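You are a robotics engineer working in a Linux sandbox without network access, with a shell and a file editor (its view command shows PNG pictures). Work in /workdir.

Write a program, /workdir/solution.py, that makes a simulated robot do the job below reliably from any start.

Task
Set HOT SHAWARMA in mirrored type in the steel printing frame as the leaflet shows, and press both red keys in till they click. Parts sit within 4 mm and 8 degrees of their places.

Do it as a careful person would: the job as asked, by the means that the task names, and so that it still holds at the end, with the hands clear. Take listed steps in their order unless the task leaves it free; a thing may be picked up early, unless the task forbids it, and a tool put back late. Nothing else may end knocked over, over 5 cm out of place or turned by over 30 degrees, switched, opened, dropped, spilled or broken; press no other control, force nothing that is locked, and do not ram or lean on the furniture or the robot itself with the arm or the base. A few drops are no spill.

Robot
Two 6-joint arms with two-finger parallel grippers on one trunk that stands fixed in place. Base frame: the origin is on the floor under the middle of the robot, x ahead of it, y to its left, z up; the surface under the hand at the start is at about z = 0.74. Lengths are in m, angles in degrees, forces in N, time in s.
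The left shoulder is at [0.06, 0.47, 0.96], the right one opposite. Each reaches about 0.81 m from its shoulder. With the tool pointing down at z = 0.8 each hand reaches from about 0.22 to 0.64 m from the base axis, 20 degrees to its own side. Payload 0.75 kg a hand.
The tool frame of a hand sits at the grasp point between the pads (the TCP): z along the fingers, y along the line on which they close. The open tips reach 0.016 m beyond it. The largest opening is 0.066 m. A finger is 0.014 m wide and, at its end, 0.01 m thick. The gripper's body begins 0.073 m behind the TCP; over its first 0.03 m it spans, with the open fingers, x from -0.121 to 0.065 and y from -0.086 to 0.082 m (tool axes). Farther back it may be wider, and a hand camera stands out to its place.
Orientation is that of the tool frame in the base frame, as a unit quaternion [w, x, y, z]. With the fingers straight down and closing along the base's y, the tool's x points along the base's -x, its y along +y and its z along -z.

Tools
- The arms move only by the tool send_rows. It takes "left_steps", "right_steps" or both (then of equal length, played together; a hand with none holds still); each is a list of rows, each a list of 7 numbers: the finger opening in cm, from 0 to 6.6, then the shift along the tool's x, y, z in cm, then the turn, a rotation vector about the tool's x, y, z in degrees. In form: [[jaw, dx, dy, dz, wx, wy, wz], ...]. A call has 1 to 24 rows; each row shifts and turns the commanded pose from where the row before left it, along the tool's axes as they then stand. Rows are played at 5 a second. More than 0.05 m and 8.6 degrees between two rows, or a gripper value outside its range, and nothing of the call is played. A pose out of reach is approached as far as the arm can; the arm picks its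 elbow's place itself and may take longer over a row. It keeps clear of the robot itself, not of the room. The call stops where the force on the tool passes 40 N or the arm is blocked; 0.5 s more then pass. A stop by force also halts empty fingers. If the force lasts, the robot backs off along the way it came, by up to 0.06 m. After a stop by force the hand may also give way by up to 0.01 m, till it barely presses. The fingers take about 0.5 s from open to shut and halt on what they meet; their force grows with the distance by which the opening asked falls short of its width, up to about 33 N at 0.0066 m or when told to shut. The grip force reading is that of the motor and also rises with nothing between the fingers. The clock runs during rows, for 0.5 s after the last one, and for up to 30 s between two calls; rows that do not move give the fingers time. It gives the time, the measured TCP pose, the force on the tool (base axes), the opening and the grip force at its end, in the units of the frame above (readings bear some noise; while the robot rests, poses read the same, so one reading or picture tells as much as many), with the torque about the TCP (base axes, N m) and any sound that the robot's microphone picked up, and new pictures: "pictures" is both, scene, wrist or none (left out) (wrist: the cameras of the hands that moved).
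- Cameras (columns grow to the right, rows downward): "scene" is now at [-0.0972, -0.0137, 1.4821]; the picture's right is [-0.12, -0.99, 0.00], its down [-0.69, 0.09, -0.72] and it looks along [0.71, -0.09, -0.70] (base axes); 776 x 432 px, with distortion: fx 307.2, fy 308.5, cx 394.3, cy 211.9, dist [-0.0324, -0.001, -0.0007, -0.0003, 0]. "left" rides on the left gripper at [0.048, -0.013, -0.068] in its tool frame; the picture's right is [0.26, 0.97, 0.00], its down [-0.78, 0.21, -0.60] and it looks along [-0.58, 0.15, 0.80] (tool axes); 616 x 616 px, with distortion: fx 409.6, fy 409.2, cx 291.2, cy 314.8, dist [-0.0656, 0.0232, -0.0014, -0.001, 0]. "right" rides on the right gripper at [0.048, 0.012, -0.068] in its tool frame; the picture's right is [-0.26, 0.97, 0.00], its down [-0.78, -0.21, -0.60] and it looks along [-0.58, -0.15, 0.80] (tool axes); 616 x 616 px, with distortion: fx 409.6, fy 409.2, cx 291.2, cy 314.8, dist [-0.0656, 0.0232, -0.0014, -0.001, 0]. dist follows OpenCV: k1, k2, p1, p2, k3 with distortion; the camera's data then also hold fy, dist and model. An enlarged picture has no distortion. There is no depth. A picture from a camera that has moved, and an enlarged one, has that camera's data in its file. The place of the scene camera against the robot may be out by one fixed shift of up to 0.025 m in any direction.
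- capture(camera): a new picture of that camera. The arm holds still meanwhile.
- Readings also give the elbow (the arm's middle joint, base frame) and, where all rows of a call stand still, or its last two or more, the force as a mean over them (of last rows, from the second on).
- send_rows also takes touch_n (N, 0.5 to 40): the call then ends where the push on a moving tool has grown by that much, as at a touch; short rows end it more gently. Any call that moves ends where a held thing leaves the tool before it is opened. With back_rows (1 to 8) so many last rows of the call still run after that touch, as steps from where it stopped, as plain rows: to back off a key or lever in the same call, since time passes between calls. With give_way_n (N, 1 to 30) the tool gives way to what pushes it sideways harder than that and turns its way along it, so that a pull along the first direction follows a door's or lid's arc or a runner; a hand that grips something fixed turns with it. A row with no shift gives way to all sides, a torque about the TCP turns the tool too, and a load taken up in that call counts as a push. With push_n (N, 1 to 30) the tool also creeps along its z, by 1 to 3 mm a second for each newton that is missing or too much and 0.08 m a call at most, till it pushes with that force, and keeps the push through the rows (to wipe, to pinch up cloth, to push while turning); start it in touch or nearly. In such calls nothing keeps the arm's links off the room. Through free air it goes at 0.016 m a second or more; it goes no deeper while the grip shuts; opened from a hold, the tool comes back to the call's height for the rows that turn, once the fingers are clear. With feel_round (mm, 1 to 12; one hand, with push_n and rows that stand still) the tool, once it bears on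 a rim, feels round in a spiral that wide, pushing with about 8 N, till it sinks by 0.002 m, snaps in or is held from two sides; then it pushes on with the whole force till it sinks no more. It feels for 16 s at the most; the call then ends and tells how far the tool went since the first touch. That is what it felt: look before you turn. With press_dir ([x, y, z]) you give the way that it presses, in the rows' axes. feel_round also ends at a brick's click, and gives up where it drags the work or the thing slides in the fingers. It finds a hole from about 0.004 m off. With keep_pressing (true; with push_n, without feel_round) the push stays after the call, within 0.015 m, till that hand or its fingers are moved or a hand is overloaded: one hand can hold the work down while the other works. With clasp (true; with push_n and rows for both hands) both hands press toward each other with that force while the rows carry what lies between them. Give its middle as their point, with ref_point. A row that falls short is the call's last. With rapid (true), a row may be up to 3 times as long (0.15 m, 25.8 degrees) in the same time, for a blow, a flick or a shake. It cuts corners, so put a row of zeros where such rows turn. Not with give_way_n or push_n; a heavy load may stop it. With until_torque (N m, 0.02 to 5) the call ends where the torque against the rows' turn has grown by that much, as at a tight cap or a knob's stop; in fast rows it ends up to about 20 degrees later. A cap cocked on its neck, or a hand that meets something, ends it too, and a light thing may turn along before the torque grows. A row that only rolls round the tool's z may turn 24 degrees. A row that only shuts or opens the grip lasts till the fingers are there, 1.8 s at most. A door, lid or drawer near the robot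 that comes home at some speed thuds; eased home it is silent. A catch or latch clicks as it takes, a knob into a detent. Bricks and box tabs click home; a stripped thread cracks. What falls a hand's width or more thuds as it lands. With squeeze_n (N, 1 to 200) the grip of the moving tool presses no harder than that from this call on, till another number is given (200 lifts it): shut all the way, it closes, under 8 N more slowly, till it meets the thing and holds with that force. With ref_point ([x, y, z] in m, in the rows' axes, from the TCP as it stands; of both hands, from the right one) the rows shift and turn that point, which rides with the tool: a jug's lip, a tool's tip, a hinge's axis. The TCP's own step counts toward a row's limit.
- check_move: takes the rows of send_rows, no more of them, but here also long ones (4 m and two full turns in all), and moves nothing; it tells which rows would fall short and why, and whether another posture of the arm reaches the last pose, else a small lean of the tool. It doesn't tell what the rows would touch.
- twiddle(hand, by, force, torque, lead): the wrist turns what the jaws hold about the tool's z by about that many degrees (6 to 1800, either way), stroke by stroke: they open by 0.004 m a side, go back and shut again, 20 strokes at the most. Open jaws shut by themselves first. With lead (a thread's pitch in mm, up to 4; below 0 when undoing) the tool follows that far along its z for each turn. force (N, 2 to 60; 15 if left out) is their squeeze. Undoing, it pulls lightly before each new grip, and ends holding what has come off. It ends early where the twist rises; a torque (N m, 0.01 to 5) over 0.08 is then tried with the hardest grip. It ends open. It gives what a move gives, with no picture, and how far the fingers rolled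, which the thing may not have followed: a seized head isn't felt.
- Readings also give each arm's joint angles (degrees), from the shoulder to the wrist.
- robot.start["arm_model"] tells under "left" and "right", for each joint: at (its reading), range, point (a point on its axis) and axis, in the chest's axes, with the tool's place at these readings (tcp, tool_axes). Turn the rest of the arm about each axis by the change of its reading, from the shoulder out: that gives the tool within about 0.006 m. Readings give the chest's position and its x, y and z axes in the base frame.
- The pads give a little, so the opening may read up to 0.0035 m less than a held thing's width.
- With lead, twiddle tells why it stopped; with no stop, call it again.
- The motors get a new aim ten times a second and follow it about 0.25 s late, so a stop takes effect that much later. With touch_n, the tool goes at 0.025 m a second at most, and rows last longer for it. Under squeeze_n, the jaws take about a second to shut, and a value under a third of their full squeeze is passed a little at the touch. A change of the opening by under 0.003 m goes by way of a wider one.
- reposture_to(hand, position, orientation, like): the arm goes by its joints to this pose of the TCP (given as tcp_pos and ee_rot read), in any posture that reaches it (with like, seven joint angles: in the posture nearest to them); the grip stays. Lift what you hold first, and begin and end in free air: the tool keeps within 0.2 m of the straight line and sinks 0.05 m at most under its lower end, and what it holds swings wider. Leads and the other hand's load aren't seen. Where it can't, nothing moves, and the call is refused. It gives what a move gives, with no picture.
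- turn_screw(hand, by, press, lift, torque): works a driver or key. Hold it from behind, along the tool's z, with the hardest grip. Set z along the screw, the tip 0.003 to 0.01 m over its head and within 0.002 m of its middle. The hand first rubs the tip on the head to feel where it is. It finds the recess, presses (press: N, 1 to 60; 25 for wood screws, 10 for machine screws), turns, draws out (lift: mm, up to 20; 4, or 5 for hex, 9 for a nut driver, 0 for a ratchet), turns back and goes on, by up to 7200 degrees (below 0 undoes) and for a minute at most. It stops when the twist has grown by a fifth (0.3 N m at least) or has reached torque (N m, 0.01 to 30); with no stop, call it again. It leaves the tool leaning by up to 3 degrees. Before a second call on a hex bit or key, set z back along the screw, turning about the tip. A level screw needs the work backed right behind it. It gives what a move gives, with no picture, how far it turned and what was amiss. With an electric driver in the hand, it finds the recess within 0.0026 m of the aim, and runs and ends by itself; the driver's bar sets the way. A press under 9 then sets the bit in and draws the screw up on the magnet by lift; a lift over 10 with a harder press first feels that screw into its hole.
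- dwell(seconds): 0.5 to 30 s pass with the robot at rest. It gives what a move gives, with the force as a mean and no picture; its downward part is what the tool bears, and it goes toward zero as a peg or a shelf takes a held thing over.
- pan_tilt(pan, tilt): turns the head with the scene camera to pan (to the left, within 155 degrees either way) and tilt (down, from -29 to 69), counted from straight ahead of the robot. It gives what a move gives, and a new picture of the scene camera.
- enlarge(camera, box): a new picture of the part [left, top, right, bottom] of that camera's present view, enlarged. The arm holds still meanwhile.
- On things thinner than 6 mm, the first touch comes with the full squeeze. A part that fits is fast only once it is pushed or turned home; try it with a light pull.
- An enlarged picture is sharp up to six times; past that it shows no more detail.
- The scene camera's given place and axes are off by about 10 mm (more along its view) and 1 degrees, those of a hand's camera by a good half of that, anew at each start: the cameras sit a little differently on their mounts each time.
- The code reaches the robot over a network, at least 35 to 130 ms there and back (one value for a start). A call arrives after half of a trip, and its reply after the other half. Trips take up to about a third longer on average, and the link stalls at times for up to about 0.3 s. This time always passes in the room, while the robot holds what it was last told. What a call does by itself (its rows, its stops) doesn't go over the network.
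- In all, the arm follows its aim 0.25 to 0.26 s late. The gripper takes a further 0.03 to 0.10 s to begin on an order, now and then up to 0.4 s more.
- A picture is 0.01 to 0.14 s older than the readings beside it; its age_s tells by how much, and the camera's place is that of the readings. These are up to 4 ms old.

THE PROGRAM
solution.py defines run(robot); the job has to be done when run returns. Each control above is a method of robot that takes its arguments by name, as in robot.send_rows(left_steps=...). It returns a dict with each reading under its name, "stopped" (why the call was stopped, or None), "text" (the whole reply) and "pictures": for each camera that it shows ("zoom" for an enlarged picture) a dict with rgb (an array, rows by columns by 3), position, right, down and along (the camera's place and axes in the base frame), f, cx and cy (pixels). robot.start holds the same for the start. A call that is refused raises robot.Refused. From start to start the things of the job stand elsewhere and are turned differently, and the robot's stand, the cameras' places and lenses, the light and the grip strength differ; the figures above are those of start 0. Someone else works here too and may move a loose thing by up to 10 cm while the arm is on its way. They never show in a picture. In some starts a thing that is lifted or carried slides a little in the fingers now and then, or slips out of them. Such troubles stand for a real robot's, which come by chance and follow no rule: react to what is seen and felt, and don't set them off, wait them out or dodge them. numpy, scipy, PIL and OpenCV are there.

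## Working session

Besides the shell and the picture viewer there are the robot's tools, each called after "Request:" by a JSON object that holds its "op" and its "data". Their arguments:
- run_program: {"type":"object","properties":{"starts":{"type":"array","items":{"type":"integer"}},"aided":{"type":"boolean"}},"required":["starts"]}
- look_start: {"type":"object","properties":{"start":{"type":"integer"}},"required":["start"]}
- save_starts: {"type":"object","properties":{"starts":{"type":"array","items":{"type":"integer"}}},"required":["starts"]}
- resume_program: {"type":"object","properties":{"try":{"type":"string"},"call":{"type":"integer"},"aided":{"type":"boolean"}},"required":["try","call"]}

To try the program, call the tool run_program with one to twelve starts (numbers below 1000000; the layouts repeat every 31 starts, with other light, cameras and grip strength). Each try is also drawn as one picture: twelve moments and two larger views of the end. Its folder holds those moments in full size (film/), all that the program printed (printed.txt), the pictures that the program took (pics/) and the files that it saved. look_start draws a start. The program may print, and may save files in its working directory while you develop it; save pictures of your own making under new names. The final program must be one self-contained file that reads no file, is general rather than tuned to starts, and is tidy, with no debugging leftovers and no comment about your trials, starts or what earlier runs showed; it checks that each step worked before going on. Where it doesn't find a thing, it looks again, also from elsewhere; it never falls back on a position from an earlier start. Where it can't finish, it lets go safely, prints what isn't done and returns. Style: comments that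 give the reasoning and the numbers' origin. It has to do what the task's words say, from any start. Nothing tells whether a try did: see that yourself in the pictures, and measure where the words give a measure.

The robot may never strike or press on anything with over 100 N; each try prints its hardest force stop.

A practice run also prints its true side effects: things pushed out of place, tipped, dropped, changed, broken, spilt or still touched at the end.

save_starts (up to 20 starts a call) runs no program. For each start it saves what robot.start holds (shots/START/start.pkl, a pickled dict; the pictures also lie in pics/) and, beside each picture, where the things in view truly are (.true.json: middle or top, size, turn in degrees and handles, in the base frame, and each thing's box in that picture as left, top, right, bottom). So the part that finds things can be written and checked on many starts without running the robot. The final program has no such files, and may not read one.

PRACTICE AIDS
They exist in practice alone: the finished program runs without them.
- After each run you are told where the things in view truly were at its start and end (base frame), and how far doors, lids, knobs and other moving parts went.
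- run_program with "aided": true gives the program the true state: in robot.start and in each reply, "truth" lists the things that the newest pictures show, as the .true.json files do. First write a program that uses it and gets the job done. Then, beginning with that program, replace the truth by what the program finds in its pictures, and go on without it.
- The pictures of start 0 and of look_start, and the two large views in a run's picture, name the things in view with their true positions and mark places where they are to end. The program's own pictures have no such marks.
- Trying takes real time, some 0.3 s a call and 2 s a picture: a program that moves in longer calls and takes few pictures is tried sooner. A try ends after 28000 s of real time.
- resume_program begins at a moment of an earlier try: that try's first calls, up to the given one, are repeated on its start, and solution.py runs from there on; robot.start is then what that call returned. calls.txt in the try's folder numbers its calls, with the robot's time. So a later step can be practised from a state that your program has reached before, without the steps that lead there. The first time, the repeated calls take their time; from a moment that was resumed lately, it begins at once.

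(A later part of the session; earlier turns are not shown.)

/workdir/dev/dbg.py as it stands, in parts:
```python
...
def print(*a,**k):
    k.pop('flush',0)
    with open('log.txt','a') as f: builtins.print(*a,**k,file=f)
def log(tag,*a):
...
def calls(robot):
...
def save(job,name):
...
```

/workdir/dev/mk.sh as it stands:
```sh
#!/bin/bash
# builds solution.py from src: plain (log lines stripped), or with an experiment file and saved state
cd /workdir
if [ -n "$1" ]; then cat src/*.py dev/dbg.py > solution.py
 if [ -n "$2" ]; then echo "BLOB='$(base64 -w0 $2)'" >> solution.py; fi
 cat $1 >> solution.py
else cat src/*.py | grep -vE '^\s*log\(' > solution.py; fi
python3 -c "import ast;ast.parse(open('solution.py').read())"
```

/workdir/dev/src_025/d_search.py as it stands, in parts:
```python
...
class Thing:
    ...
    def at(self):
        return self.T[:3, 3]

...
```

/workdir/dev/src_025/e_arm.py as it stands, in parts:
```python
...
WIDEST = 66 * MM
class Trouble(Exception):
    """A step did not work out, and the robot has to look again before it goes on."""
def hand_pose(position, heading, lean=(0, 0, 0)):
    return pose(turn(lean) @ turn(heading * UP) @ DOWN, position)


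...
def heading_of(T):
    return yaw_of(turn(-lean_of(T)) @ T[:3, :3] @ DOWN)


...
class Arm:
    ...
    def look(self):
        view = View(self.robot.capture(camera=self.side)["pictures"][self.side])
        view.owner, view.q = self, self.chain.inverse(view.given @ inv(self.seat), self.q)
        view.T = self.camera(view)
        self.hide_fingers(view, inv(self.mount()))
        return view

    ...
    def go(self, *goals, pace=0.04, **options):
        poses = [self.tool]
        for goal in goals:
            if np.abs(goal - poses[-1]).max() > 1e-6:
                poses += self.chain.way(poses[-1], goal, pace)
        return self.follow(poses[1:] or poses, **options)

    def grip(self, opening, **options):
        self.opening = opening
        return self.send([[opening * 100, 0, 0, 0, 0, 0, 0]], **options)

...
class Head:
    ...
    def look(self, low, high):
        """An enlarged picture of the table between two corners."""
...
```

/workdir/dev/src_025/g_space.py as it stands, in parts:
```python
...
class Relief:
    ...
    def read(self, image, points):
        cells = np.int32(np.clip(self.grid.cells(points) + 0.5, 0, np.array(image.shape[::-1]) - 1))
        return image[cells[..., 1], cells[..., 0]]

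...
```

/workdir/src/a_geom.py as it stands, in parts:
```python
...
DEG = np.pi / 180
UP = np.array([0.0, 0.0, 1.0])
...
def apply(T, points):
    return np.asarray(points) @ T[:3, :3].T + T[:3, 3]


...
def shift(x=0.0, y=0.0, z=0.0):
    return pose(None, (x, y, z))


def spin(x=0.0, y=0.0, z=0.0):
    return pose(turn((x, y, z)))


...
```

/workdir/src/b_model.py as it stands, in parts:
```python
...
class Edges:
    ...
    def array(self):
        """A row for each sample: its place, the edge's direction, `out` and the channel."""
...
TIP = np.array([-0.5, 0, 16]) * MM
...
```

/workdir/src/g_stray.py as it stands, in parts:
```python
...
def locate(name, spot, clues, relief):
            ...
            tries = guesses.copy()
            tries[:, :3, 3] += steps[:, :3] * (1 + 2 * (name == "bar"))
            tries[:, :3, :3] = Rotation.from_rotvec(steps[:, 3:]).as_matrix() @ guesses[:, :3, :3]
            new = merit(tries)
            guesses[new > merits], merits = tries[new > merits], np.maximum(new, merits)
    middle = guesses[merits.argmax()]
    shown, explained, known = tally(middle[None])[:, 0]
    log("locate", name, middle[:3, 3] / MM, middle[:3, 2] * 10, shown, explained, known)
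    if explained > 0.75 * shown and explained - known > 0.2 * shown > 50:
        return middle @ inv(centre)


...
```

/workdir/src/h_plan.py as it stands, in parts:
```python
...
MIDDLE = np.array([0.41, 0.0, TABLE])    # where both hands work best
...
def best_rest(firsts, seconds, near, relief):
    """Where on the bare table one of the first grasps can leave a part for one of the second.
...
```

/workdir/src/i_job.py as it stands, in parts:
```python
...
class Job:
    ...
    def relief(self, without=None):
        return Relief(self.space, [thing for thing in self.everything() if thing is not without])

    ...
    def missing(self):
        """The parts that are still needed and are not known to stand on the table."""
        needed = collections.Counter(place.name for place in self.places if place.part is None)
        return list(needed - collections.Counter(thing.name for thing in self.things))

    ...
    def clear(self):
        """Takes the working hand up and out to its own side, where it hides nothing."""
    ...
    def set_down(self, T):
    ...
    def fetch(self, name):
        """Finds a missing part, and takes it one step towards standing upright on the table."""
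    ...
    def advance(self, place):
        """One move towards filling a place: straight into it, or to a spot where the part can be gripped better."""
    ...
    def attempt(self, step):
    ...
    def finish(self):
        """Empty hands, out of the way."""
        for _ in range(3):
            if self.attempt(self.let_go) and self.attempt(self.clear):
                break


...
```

View /tmp/a.png

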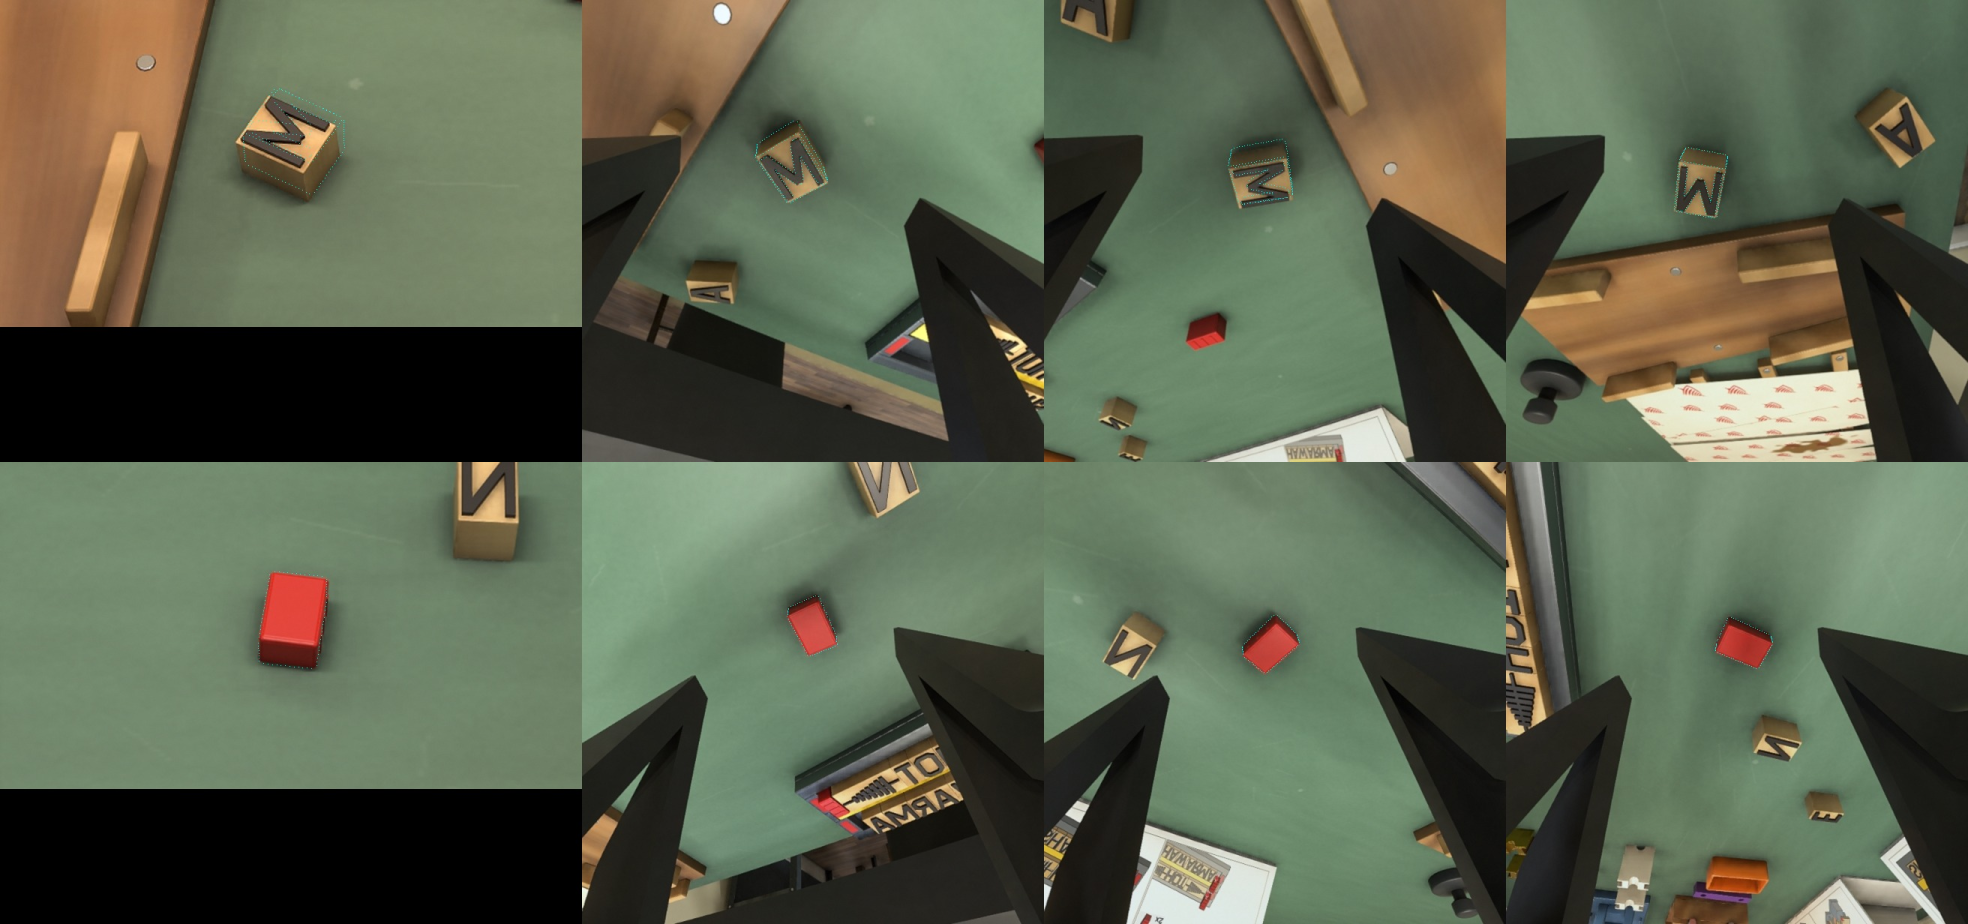

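```bash
cd /workdir; cat > dev/st1.py <<'E'
import glob,re,sys,numpy as np
np.set_printoptions(precision=1,suppress=True,linewidth=200)
for d in sum([sorted(glob.glob('/workdir/runs/'+a)) for a in sys.argv[1:]],[]):
    try: L=open(d+'/log.txt').read().split('\n')
    except: continue
    A={'right':[],'left':[]};side=None;F=[]
    for l in L:
        if l.startswith('plan'): side='left' if 'left' in l else 'right'
        m=re.match(r'pick #\d+ (\w+) ([\d.]+)/\d+ \[(.*)\]',l)
        if m and side:
            v=np.array(m[3].split(),float);A[side].append((float(m[2]),np.hypot(*v[:2]),v[2]));side=None
    print(d[14:],*['%s n=%2d xy med %.1f max %.1f z %.1f/%.1f minshare %s |'%(k,len(a),np.median(a[:,1]),a[:,1].max(),a[:,2].min(),a[:,2].max(),np.sort(a[:,0])[:2]) for k,a in((k,np.array(a)) for k,a in A.items()) if len(a)])
E
python3 dev/st1.py '022*' '025*' '026*'
```

```text
022_start31
022_start32
022_start33 right n=18 xy med 0.6 max 3.6 z -0.7/1.8 minshare [0.8 0.8] | left n= 3 xy med 1.1 max 1.9 z -0.7/0.7 minshare [0.9 1. ] |
022_start34
022_start35 right n=11 xy med 0.4 max 3.5 z -1.5/0.5 minshare [0.7 0.8] | left n= 7 xy med 0.4 max 1.1 z -1.1/0.5 minshare [0.8 0.9] |
022_start37
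022_start38 right n=10 xy med 0.3 max 1.3 z -0.3/0.7 minshare [0.9 0.9] | left n= 8 xy med 0.4 max 1.1 z -1.0/0.3 minshare [0.7 0.8] |
022_start39
022_start40
022_start42
022_start43 right n= 7 xy med 0.6 max 1.9 z -0.6/0.6 minshare [0.8 0.8] | left n=14 xy med 0.5 max 1.7 z -1.2/0.8 minshare [0.7 0.8] |
022_start44 right n=23 xy med 1.0 max 1.9 z -1.5/0.7 minshare [0.8 0.8] | left n= 3 xy med 0.4 max 0.7 z -0.3/0.1 minshare [0.8 0.8] |
025_start31 right n=18 xy med 0.5 max 1.1 z -0.1/0.8 minshare [0.8 0.8] | left n= 6 xy med 0.6 max 1.0 z -0.9/0.5 minshare [0.8 0.9] |
025_start32 right n=11 xy med 0.9 max 2.0 z -0.9/0.7 minshare [0.8 0.9] | left n=14 xy med 0.6 max 1.4 z -1.0/0.8 minshare [0.7 0.8] |
025_start34 right n=20 xy med 0.8 max 2.6 z -1.1/1.4 minshare [0.8 0.9] | left n= 7 xy med 1.1 max 3.9 z -0.4/2.0 minshare [0.3 0.8] |
025_start37 right n=12 xy med 1.9 max 3.3 z -0.6/1.1 minshare [0.7 0.8] | left n=13 xy med 1.5 max 2.9 z -0.3/1.7 minshare [0.6 0.8] |
025_start39 right n=15 xy med 0.7 max 1.7 z -1.0/0.3 minshare [0.9 0.9] | left n=11 xy med 0.5 max 1.1 z -1.0/0.3 minshare [0.8 0.9] |
025_start40 right n=12 xy med 0.6 max 0.9 z -0.2/0.8 minshare [0.9 0.9] | left n=13 xy med 0.6 max 1.1 z -1.8/0.3 minshare [0.8 0.8] |
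026_start45 right n= 7 xy med 0.6 max 1.3 z -0.6/0.2 minshare [0.8 0.8] | left n=11 xy med 0.5 max 3.0 z -0.9/0.8 minshare [0.8 0.9] |
026_start46 right n=12 xy med 0.6 max 2.2 z -0.9/0.7 minshare [0.7 0.8] | left n= 8 xy med 0.8 max 2.2 z -0.3/0.9 minshare [0.8 0.9] |
026_start62 right n=15 xy med 0.8 max 1.9 z -0.6/0.4 minshare [0.9 0.9] | left n= 5 xy med 1.6 max 1.9 z -1.4/0.2 minshare [0.8 0.9] |
026_start63 right n= 8 xy med 2.6 max 5.3 z -0.4/0.4 minshare [0.5 0.5] |
026_start64 right n=20 xy med 0.7 max 1.8 z -2.1/0.9 minshare [0.8 0.8] | left n= 4 xy med 0.6 max 1.0 z -1.2/-0.3 minshare [0.8 1. ] |
026_start65 right n=18 xy med 0.7 max 4.9 z -1.5/1.5 minshare [0.  0.9] | left n= 3 xy med 1.0 max 4.5 z -1.5/-0.1 minshare [0.8 0.8] |
026_start66 right n=12 xy med 0.4 max 1.3 z -0.1/1.1 minshare [0.8 0.8] | left n= 9 xy med 0.4 max 1.6 z -1.3/0.5 minshare [0.  0.8] |
026_start67 right n= 8 xy med 1.2 max 1.8 z -0.4/0.6 minshare [0.6 0.9] | left n=11 xy med 1.3 max 2.2 z -1.1/0.4 minshare [0.8 0.8] |
```

```bash
cd /workdir; sed -i 's/if explained > 0.75 \* shown/if explained > 0.7 * shown/' src/g_stray.py; cat > dev/x14.py <<'E'
def tumbling(job,seed,counts):
    rng=np.random.default_rng(seed);ins=Job.insert
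    def insert(job,entry):
        n=entry.place.name;arm=job.held.arm
        if counts.get(n,0)>0:
            counts[n]-=1
            if n=='bar': lean=spin(x=rng.choice([-1,1])*58*DEG)
            else: lean=spin(y=rng.choice([-1,1])*45*DEG)@spin(x=rng.uniform(-30,30)*DEG)
            P=arm.tool;P=hand_pose(apply(P,TIP)+(.045 if n=='bar' else .03)*UP,heading_of(P))
            arm.go(P@shift(*-TIP));arm.go(P@lean@shift(*-TIP));arm.grip(WIDEST);job.robot.dwell(seconds=1);job.held=None
            arm.go(shift(z=.03)@P@shift(*-TIP))
            print('DROP',n);raise Trouble('tumbled')
        return ins(job,entry)
    Job.insert=insert
def run(robot):
    robot=calls(robot);t=time.time();seed=int(abs(robot.start['left_tcp_pos'][0])*1e4)
    job=Job(robot);job.attempt(job.calibrate);save(job,'cal')
    job.places=[job.places[0]]+job.places[-2:]
    for p in job.places[1:]: p.before=None
    def insert(job,entry):
        print('WOULD INSERT',entry.place.name);g=job.held
        job.set_down(best_rest({g:0},{g:0},MIDDLE,job.relief())[2]);job.clear();log('end',job.head.look(job.things[-1].at[:2]-.05,job.things[-1].at[:2]+.05))
        todo.pop(0)
    Job.insert=insert;counts={};tumbling(job,seed,counts)
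    todo=['bar','key','key','bar','key'];well=True;last=None
    for _ in range(70):
        if not todo: break
        if last!=len(todo): last=len(todo);counts[todo[0]]=1
        def step():
            if job.missing(): job.fetch(job.missing()[0])
            else: job.advance(job.places[0 if todo[0]=='bar' else 1])
        well=job.attempt(step if well else job.recover)
    job.finish();builtins.print('left',todo);print('time',time.time()-t)
E
dev/mk.sh dev/x14.py
```

```text
(no output)
```

Request:
{"op": "run_program", "data": {"starts": [63,68,69,70], "aided": true}}

```text
start 63: the program ran to its end; ended at 554 s after 379 calls; force stops 0; side effects: type n was pushed out of place; picture: runs/028_start63/film.png
truly, at the start (base frame, m): steel printing frame middle [0.324, -0.026, 0.749], turned -89.0 degrees; yellow spacing bar middle [0.352, -0.187, 0.746], turned 15.0 degrees; spit picture block middle [0.483, 0.144, 0.752], turned 68.0 degrees; letter h block middle [0.562, -0.229, 0.752], turned 47.0 degrees; letter o block middle [0.592, -0.01, 0.752], turned -59.0 degrees; letter t block middle [0.495, -0.166, 0.752], turned -5.0 degrees; spit picture block middle [0.283, 0.162, 0.752], turned -156.0 degrees; letter s block middle [0.424, 0.112, 0.752], turned -2.0 degrees; letter h block middle [0.538, 0.009, 0.752], turned -47.0 degrees; letter a block middle [0.566, 0.131, 0.752], turned -140.0 degrees; letter w block middle [0.414, -0.042, 0.752], turned 176.0 degrees; letter a block middle [0.57, -0.138, 0.752], turned -145.0 degrees; letter r block middle [0.632, 0.176, 0.752], turned -175.0 degrees; letter m block middle [0.475, 0.022, 0.752], turned -89.0 degrees; letter a block middle [0.373, 0.175, 0.752],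 turned 71.0 degrees; red locking key middle [0.416, 0.044, 0.75], turned -31.0 degrees
truly, at the end (base frame, m): steel printing frame middle [0.324, -0.026, 0.749], turned -89.0 degrees; yellow spacing bar middle [0.421, -0.173, 0.746], turned 90.0 degrees; spit picture block middle [0.483, 0.144, 0.752], turned 68.0 degrees; letter h block middle [0.562, -0.229, 0.752], turned 47.0 degrees; letter o block middle [0.592, -0.01, 0.752], turned -59.0 degrees; letter t block middle [0.495, -0.166, 0.752], turned -5.0 degrees; spit picture block middle [0.283, 0.162, 0.752], turned -156.0 degrees; letter s block middle [0.424, 0.112, 0.752], turned -2.0 degrees; letter h block middle [0.538, 0.009, 0.752], turned -47.0 degrees; letter a block middle [0.566, 0.131, 0.752], turned -140.0 degrees; letter w block middle [0.413, -0.043, 0.752], turned 176.0 degrees; letter a block middle [0.57, -0.138, 0.752], turned -145.0 degrees; letter r block middle [0.632, 0.176, 0.752], turned -175.0 degrees; letter m block middle [0.475, 0.022, 0.752], turned -89.0 degrees; letter a block middle [0.373, 0.175, 0.752], turned 71.0 degrees; red locking key middle [0.321, 0.093, 0.747], turned -176.0 degrees
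left []

start 68: the program ran to its end; ended at 583 s after 399 calls; force stops 0; side effects: none; picture: runs/028_start68/film.png
truly, at the start (base frame, m): steel printing frame middle [0.29, -0.069, 0.749], turned -90.0 degrees; yellow spacing bar middle [0.392, -0.127, 0.746], turned 85.0 degrees; spit picture block middle [0.392, 0.13, 0.752], turned -103.0 degrees; letter h block middle [0.607, -0.076, 0.752], turned -8.0 degrees; letter o block middle [0.453, 0.029, 0.752], turned 10.0 degrees; letter t block middle [0.479, -0.247, 0.752], turned 97.0 degrees; spit picture block middle [0.574, 0.278, 0.752], turned 50.0 degrees; letter s block middle [0.312, 0.151, 0.752], turned -165.0 degrees; letter h block middle [0.296, 0.206, 0.752], turned -148.0 degrees; letter a block middle [0.454, 0.081, 0.752], turned -75.0 degrees; letter w block middle [0.606, -0.134, 0.752], turned 78.0 degrees; letter a block middle [0.418, -0.273, 0.752], turned -109.0 degrees; letter r block middle [0.575, -0.26, 0.752], turned 3.0 degrees; letter m block middle [0.606, 0.183, 0.752], turned -141.0 degrees; letter a block middle [0.253, 0.123, 0.752], turned 128.0 degrees; red locking key middle [0.399, 0.068, 0.75], turned -159.0 degrees
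truly, at the end (base frame, m): steel printing frame middle [0.29, -0.069, 0.749], turned -90.0 degrees; yellow spacing bar middle [0.407, -0.068, 0.746], turned 90.0 degrees; spit picture block middle [0.392, 0.13, 0.752], turned -103.0 degrees; letter h block middle [0.607, -0.076, 0.752], turned -8.0 degrees; letter o block middle [0.453, 0.029, 0.752], turned 10.0 degrees; letter t block middle [0.479, -0.247, 0.752], turned 97.0 degrees; spit picture block middle [0.574, 0.278, 0.752], turned 50.0 degrees; letter s block middle [0.308, 0.15, 0.752], turned -158.0 degrees; letter h block middle [0.296, 0.206, 0.752], turned -148.0 degrees; letter a block middle [0.454, 0.081, 0.752], turned -75.0 degrees; letter w block middle [0.606, -0.134, 0.752], turned 78.0 degrees; letter a block middle [0.418, -0.273, 0.752], turned -109.0 degrees; letter r block middle [0.575, -0.26, 0.752], turned 3.0 degrees; letter m block middle [0.606, 0.183, 0.752], turned -141.0 degrees; letter a block middle [0.253, 0.123, 0.752], turned 128.0 degrees; red locking key middle [0.405, 0.07, 0.75], turned -30.0 degrees
left []

start 69: the program ran to its end; ended at 824 s after 532 calls; force stops 0; side effects: none; picture: runs/028_start69/film.png
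truly, at the start (base frame, m): steel printing frame middle [0.292, -0.034, 0.749], turned -102.0 degrees; yellow spacing bar middle [0.361, -0.177, 0.746], turned 1.0 degrees; spit picture block middle [0.41, 0.007, 0.752], turned -176.0 degrees; letter h block middle [0.433, -0.29, 0.752], turned 110.0 degrees; letter o block middle [0.445, 0.169, 0.752], turned -5.0 degrees; letter t block middle [0.545, -0.121, 0.752], turned 98.0 degrees; spit picture block middle [0.486, -0.03, 0.752], turned -28.0 degrees; letter s block middle [0.376, -0.252, 0.752], turned 35.0 degrees; letter h block middle [0.522, -0.237, 0.752], turned -134.0 degrees; letter a block middle [0.524, 0.04, 0.752], turned -158.0 degrees; letter w block middle [0.408, -0.109, 0.752], turned -22.0 degrees; letter a block middle [0.279, -0.246, 0.752], turned -140.0 degrees; letter r block middle [0.601, -0.136, 0.752], turned -17.0 degrees; letter m block middle [0.584, 0.021, 0.752], turned -46.0 degrees; letter a block middle [0.279, 0.122, 0.752], turned 131.0 degrees; red locking key middle [0.37, 0.174, 0.75], turned -126.0 degrees
truly, at the end (base frame, m): steel printing frame middle [0.292, -0.034, 0.749], turned -102.0 degrees; yellow spacing bar middle [0.371, -0.149, 0.746], turned -90.0 degrees; spit picture block middle [0.41, 0.007, 0.752], turned -176.0 degrees; letter h block middle [0.433, -0.29, 0.752], turned 110.0 degrees; letter o block middle [0.447, 0.169, 0.752], turned -10.0 degrees; letter t block middle [0.545, -0.121, 0.752], turned 98.0 degrees; spit picture block middle [0.486, -0.03, 0.752], turned -28.0 degrees; letter s block middle [0.376, -0.278, 0.752], turned 45.0 degrees; letter h block middle [0.522, -0.237, 0.752], turned -134.0 degrees; letter a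 block middle [0.524, 0.04, 0.752], turned -158.0 degrees; letter w block middle [0.408, -0.109, 0.752], turned -22.0 degrees; letter a block middle [0.276, -0.252, 0.752], turned -143.0 degrees; letter r block middle [0.601, -0.136, 0.752], turned -17.0 degrees; letter m block middle [0.584, 0.021, 0.752], turned -46.0 degrees; letter a block middle [0.279, 0.122, 0.752], turned 131.0 degrees; red locking key middle [0.411, 0.069, 0.75], turned 0.0 degrees
left []

start 70: the program ran to its end; ended at 849 s after 560 calls; force stops 1, the hardest at 40 N; side effects: none; picture: runs/028_start70/film.png
truly, at the start (base frame, m): steel printing frame middle [0.273, -0.052, 0.749], turned -86.0 degrees; yellow spacing bar middle [0.353, -0.209, 0.746], turned 13.0 degrees; spit picture block middle [0.41, -0.124, 0.752], turned -19.0 degrees; letter h block middle [0.578, -0.008, 0.752], turned -74.0 degrees; letter o block middle [0.482, -0.174, 0.752], turned 147.0 degrees; letter t block middle [0.403, -0.062, 0.752], turned 102.0 degrees; spit picture block middle [0.36, 0.121, 0.752], turned -102.0 degrees; letter s block middle [0.456, 0.127, 0.752], turned -96.0 degrees; letter h block middle [0.55, -0.251, 0.752], turned -66.0 degrees; letter a block middle [0.439, 0.081, 0.752], turned 137.0 degrees; letter w block middle [0.446, 0.023, 0.752], turned -165.0 degrees; letter a block middle [0.426, -0.283, 0.752], turned 66.0 degrees; letter r block middle [0.559, -0.083, 0.752], turned 149.0 degrees; letter m block middle [0.565, 0.117, 0.752], turned 62.0 degrees; letter a block middle [0.354, 0.207, 0.752], turned 123.0 degrees; red locking key middle [0.296, 0.115, 0.75], turned -63.0 degrees
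truly, at the end (base frame, m): steel printing frame middle [0.273, -0.052, 0.749], turned -86.0 degrees; yellow spacing bar middle [0.358, -0.187, 0.746], turned -90.0 degrees; spit picture block middle [0.41, -0.124, 0.752], turned -19.0 degrees; letter h block middle [0.578, -0.008, 0.752], turned -74.0 degrees; letter o block middle [0.482, -0.174, 0.752], turned 147.0 degrees; letter t block middle [0.403, -0.062, 0.752], turned 102.0 degrees; spit picture block middle [0.361, 0.121, 0.752], turned -100.0 degrees; letter s block middle [0.456, 0.127, 0.752], turned -96.0 degrees; letter h block middle [0.55, -0.251, 0.752], turned -66.0 degrees; letter a block middle [0.439, 0.081, 0.752], turned 137.0 degrees; letter w block middle [0.446, 0.023, 0.752], turned -165.0 degrees; letter a block middle [0.426, -0.283, 0.752], turned 66.0 degrees; letter r block middle [0.559, -0.083, 0.752], turned 149.0 degrees; letter m block middle [0.565, 0.117, 0.752], turned 62.0 degrees; letter a block middle [0.354, 0.207, 0.752], turned 123.0 degrees; red locking key middle [0.52, 0.05, 0.75], turned -83.0 degrees
left []
```

```bash
cd /workdir; ls; ls runs | tail -20; wc -l src/*; for s in 63 68 69 70; do echo == $s; ls runs/028_start$s | head -50 | tr '\n' ' '; echo; done
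```

```text
dev
lay.py
pics
runs
shots
solution.py
src
start0
024_start33
025_start31
025_start32
025_start34
025_start37
025_start39
025_start40
026_start45
026_start46
026_start62
026_start63
026_start64
026_start65
026_start66
026_start67
027_start63
028_start63
028_start68
028_start69
028_start70
    82 src/a_geom.py
   208 src/b_model.py
   195 src/c_view.py
   186 src/d_search.py
   246 src/e_arm.py
   100 src/f_calibrate.py
    99 src/g_space.py
   129 src/g_stray.py
   269 src/h_plan.py
   533 src/i_job.py
  2047 total
== 63
cal.st calls.txt film film.png fits.pkl log.txt pics printed.txt s018.jpg s018.pkl s025.jpg s025.pkl s030.jpg s030.pkl s041.jpg s041.pkl solution.py v001.jpg v002.jpg v003.jpg v004.jpg v005.jpg v006.jpg v007.jpg v008.jpg v009.jpg v010.jpg v011.jpg v012.jpg v013.jpg v014.jpg v015.jpg v016.jpg v017.jpg v019.jpg v020.jpg v021.jpg v022.jpg v023.jpg v024.jpg v026.jpg v027.jpg v028.jpg v029.jpg v031.jpg v032.jpg v033.jpg v034.jpg v035.jpg v036.jpg 
== 68
cal.st calls.txt film film.png fits.pkl log.txt pics printed.txt s010.jpg s010.pkl s023.jpg s023.pkl s031.jpg s031.pkl s041.jpg s041.pkl solution.py v001.jpg v002.jpg v003.jpg v004.jpg v005.jpg v006.jpg v007.jpg v008.jpg v009.jpg v011.jpg v012.jpg v013.jpg v014.jpg v015.jpg v016.jpg v017.jpg v018.jpg v019.jpg v020.jpg v021.jpg v022.jpg v024.jpg v025.jpg v026.jpg v027.jpg v028.jpg v029.jpg v030.jpg v032.jpg v033.jpg v034.jpg v035.jpg v036.jpg 
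== 69
cal.st calls.txt film film.png fits.pkl log.txt pics printed.txt s010.jpg s010.pkl s015.jpg s015.pkl s020.jpg s020.pkl s030.jpg s030.pkl s047.jpg s047.pkl s052.jpg s052.pkl s057.jpg s057.pkl s062.jpg s062.pkl solution.py v001.jpg v002.jpg v003.jpg v004.jpg v005.jpg v006.jpg v007.jpg v008.jpg v009.jpg v011.jpg v012.jpg v013.jpg v014.jpg v016.jpg v017.jpg v018.jpg v019.jpg v021.jpg v022.jpg v023.jpg v024.jpg v025.jpg v026.jpg v027.jpg v028.jpg 
== 70
cal.st calls.txt film film.png fits.pkl log.txt pics printed.txt s010.jpg s010.pkl s020.jpg s020.pkl s030.jpg s030.pkl s034.jpg s034.pkl s038.jpg s038.pkl s042.jpg s042.pkl s046.jpg s046.pkl s050.jpg s050.pkl s057.jpg s057.pkl s063.jpg s063.pkl s064.jpg s064.pkl s069.jpg s069.pkl s070.jpg s070.pkl solution.py v001.jpg v002.jpg v003.jpg v004.jpg v005.jpg v006.jpg v007.jpg v008.jpg v009.jpg v011.jpg v012.jpg v013.jpg v014.jpg v015.jpg v016.jpg 
```

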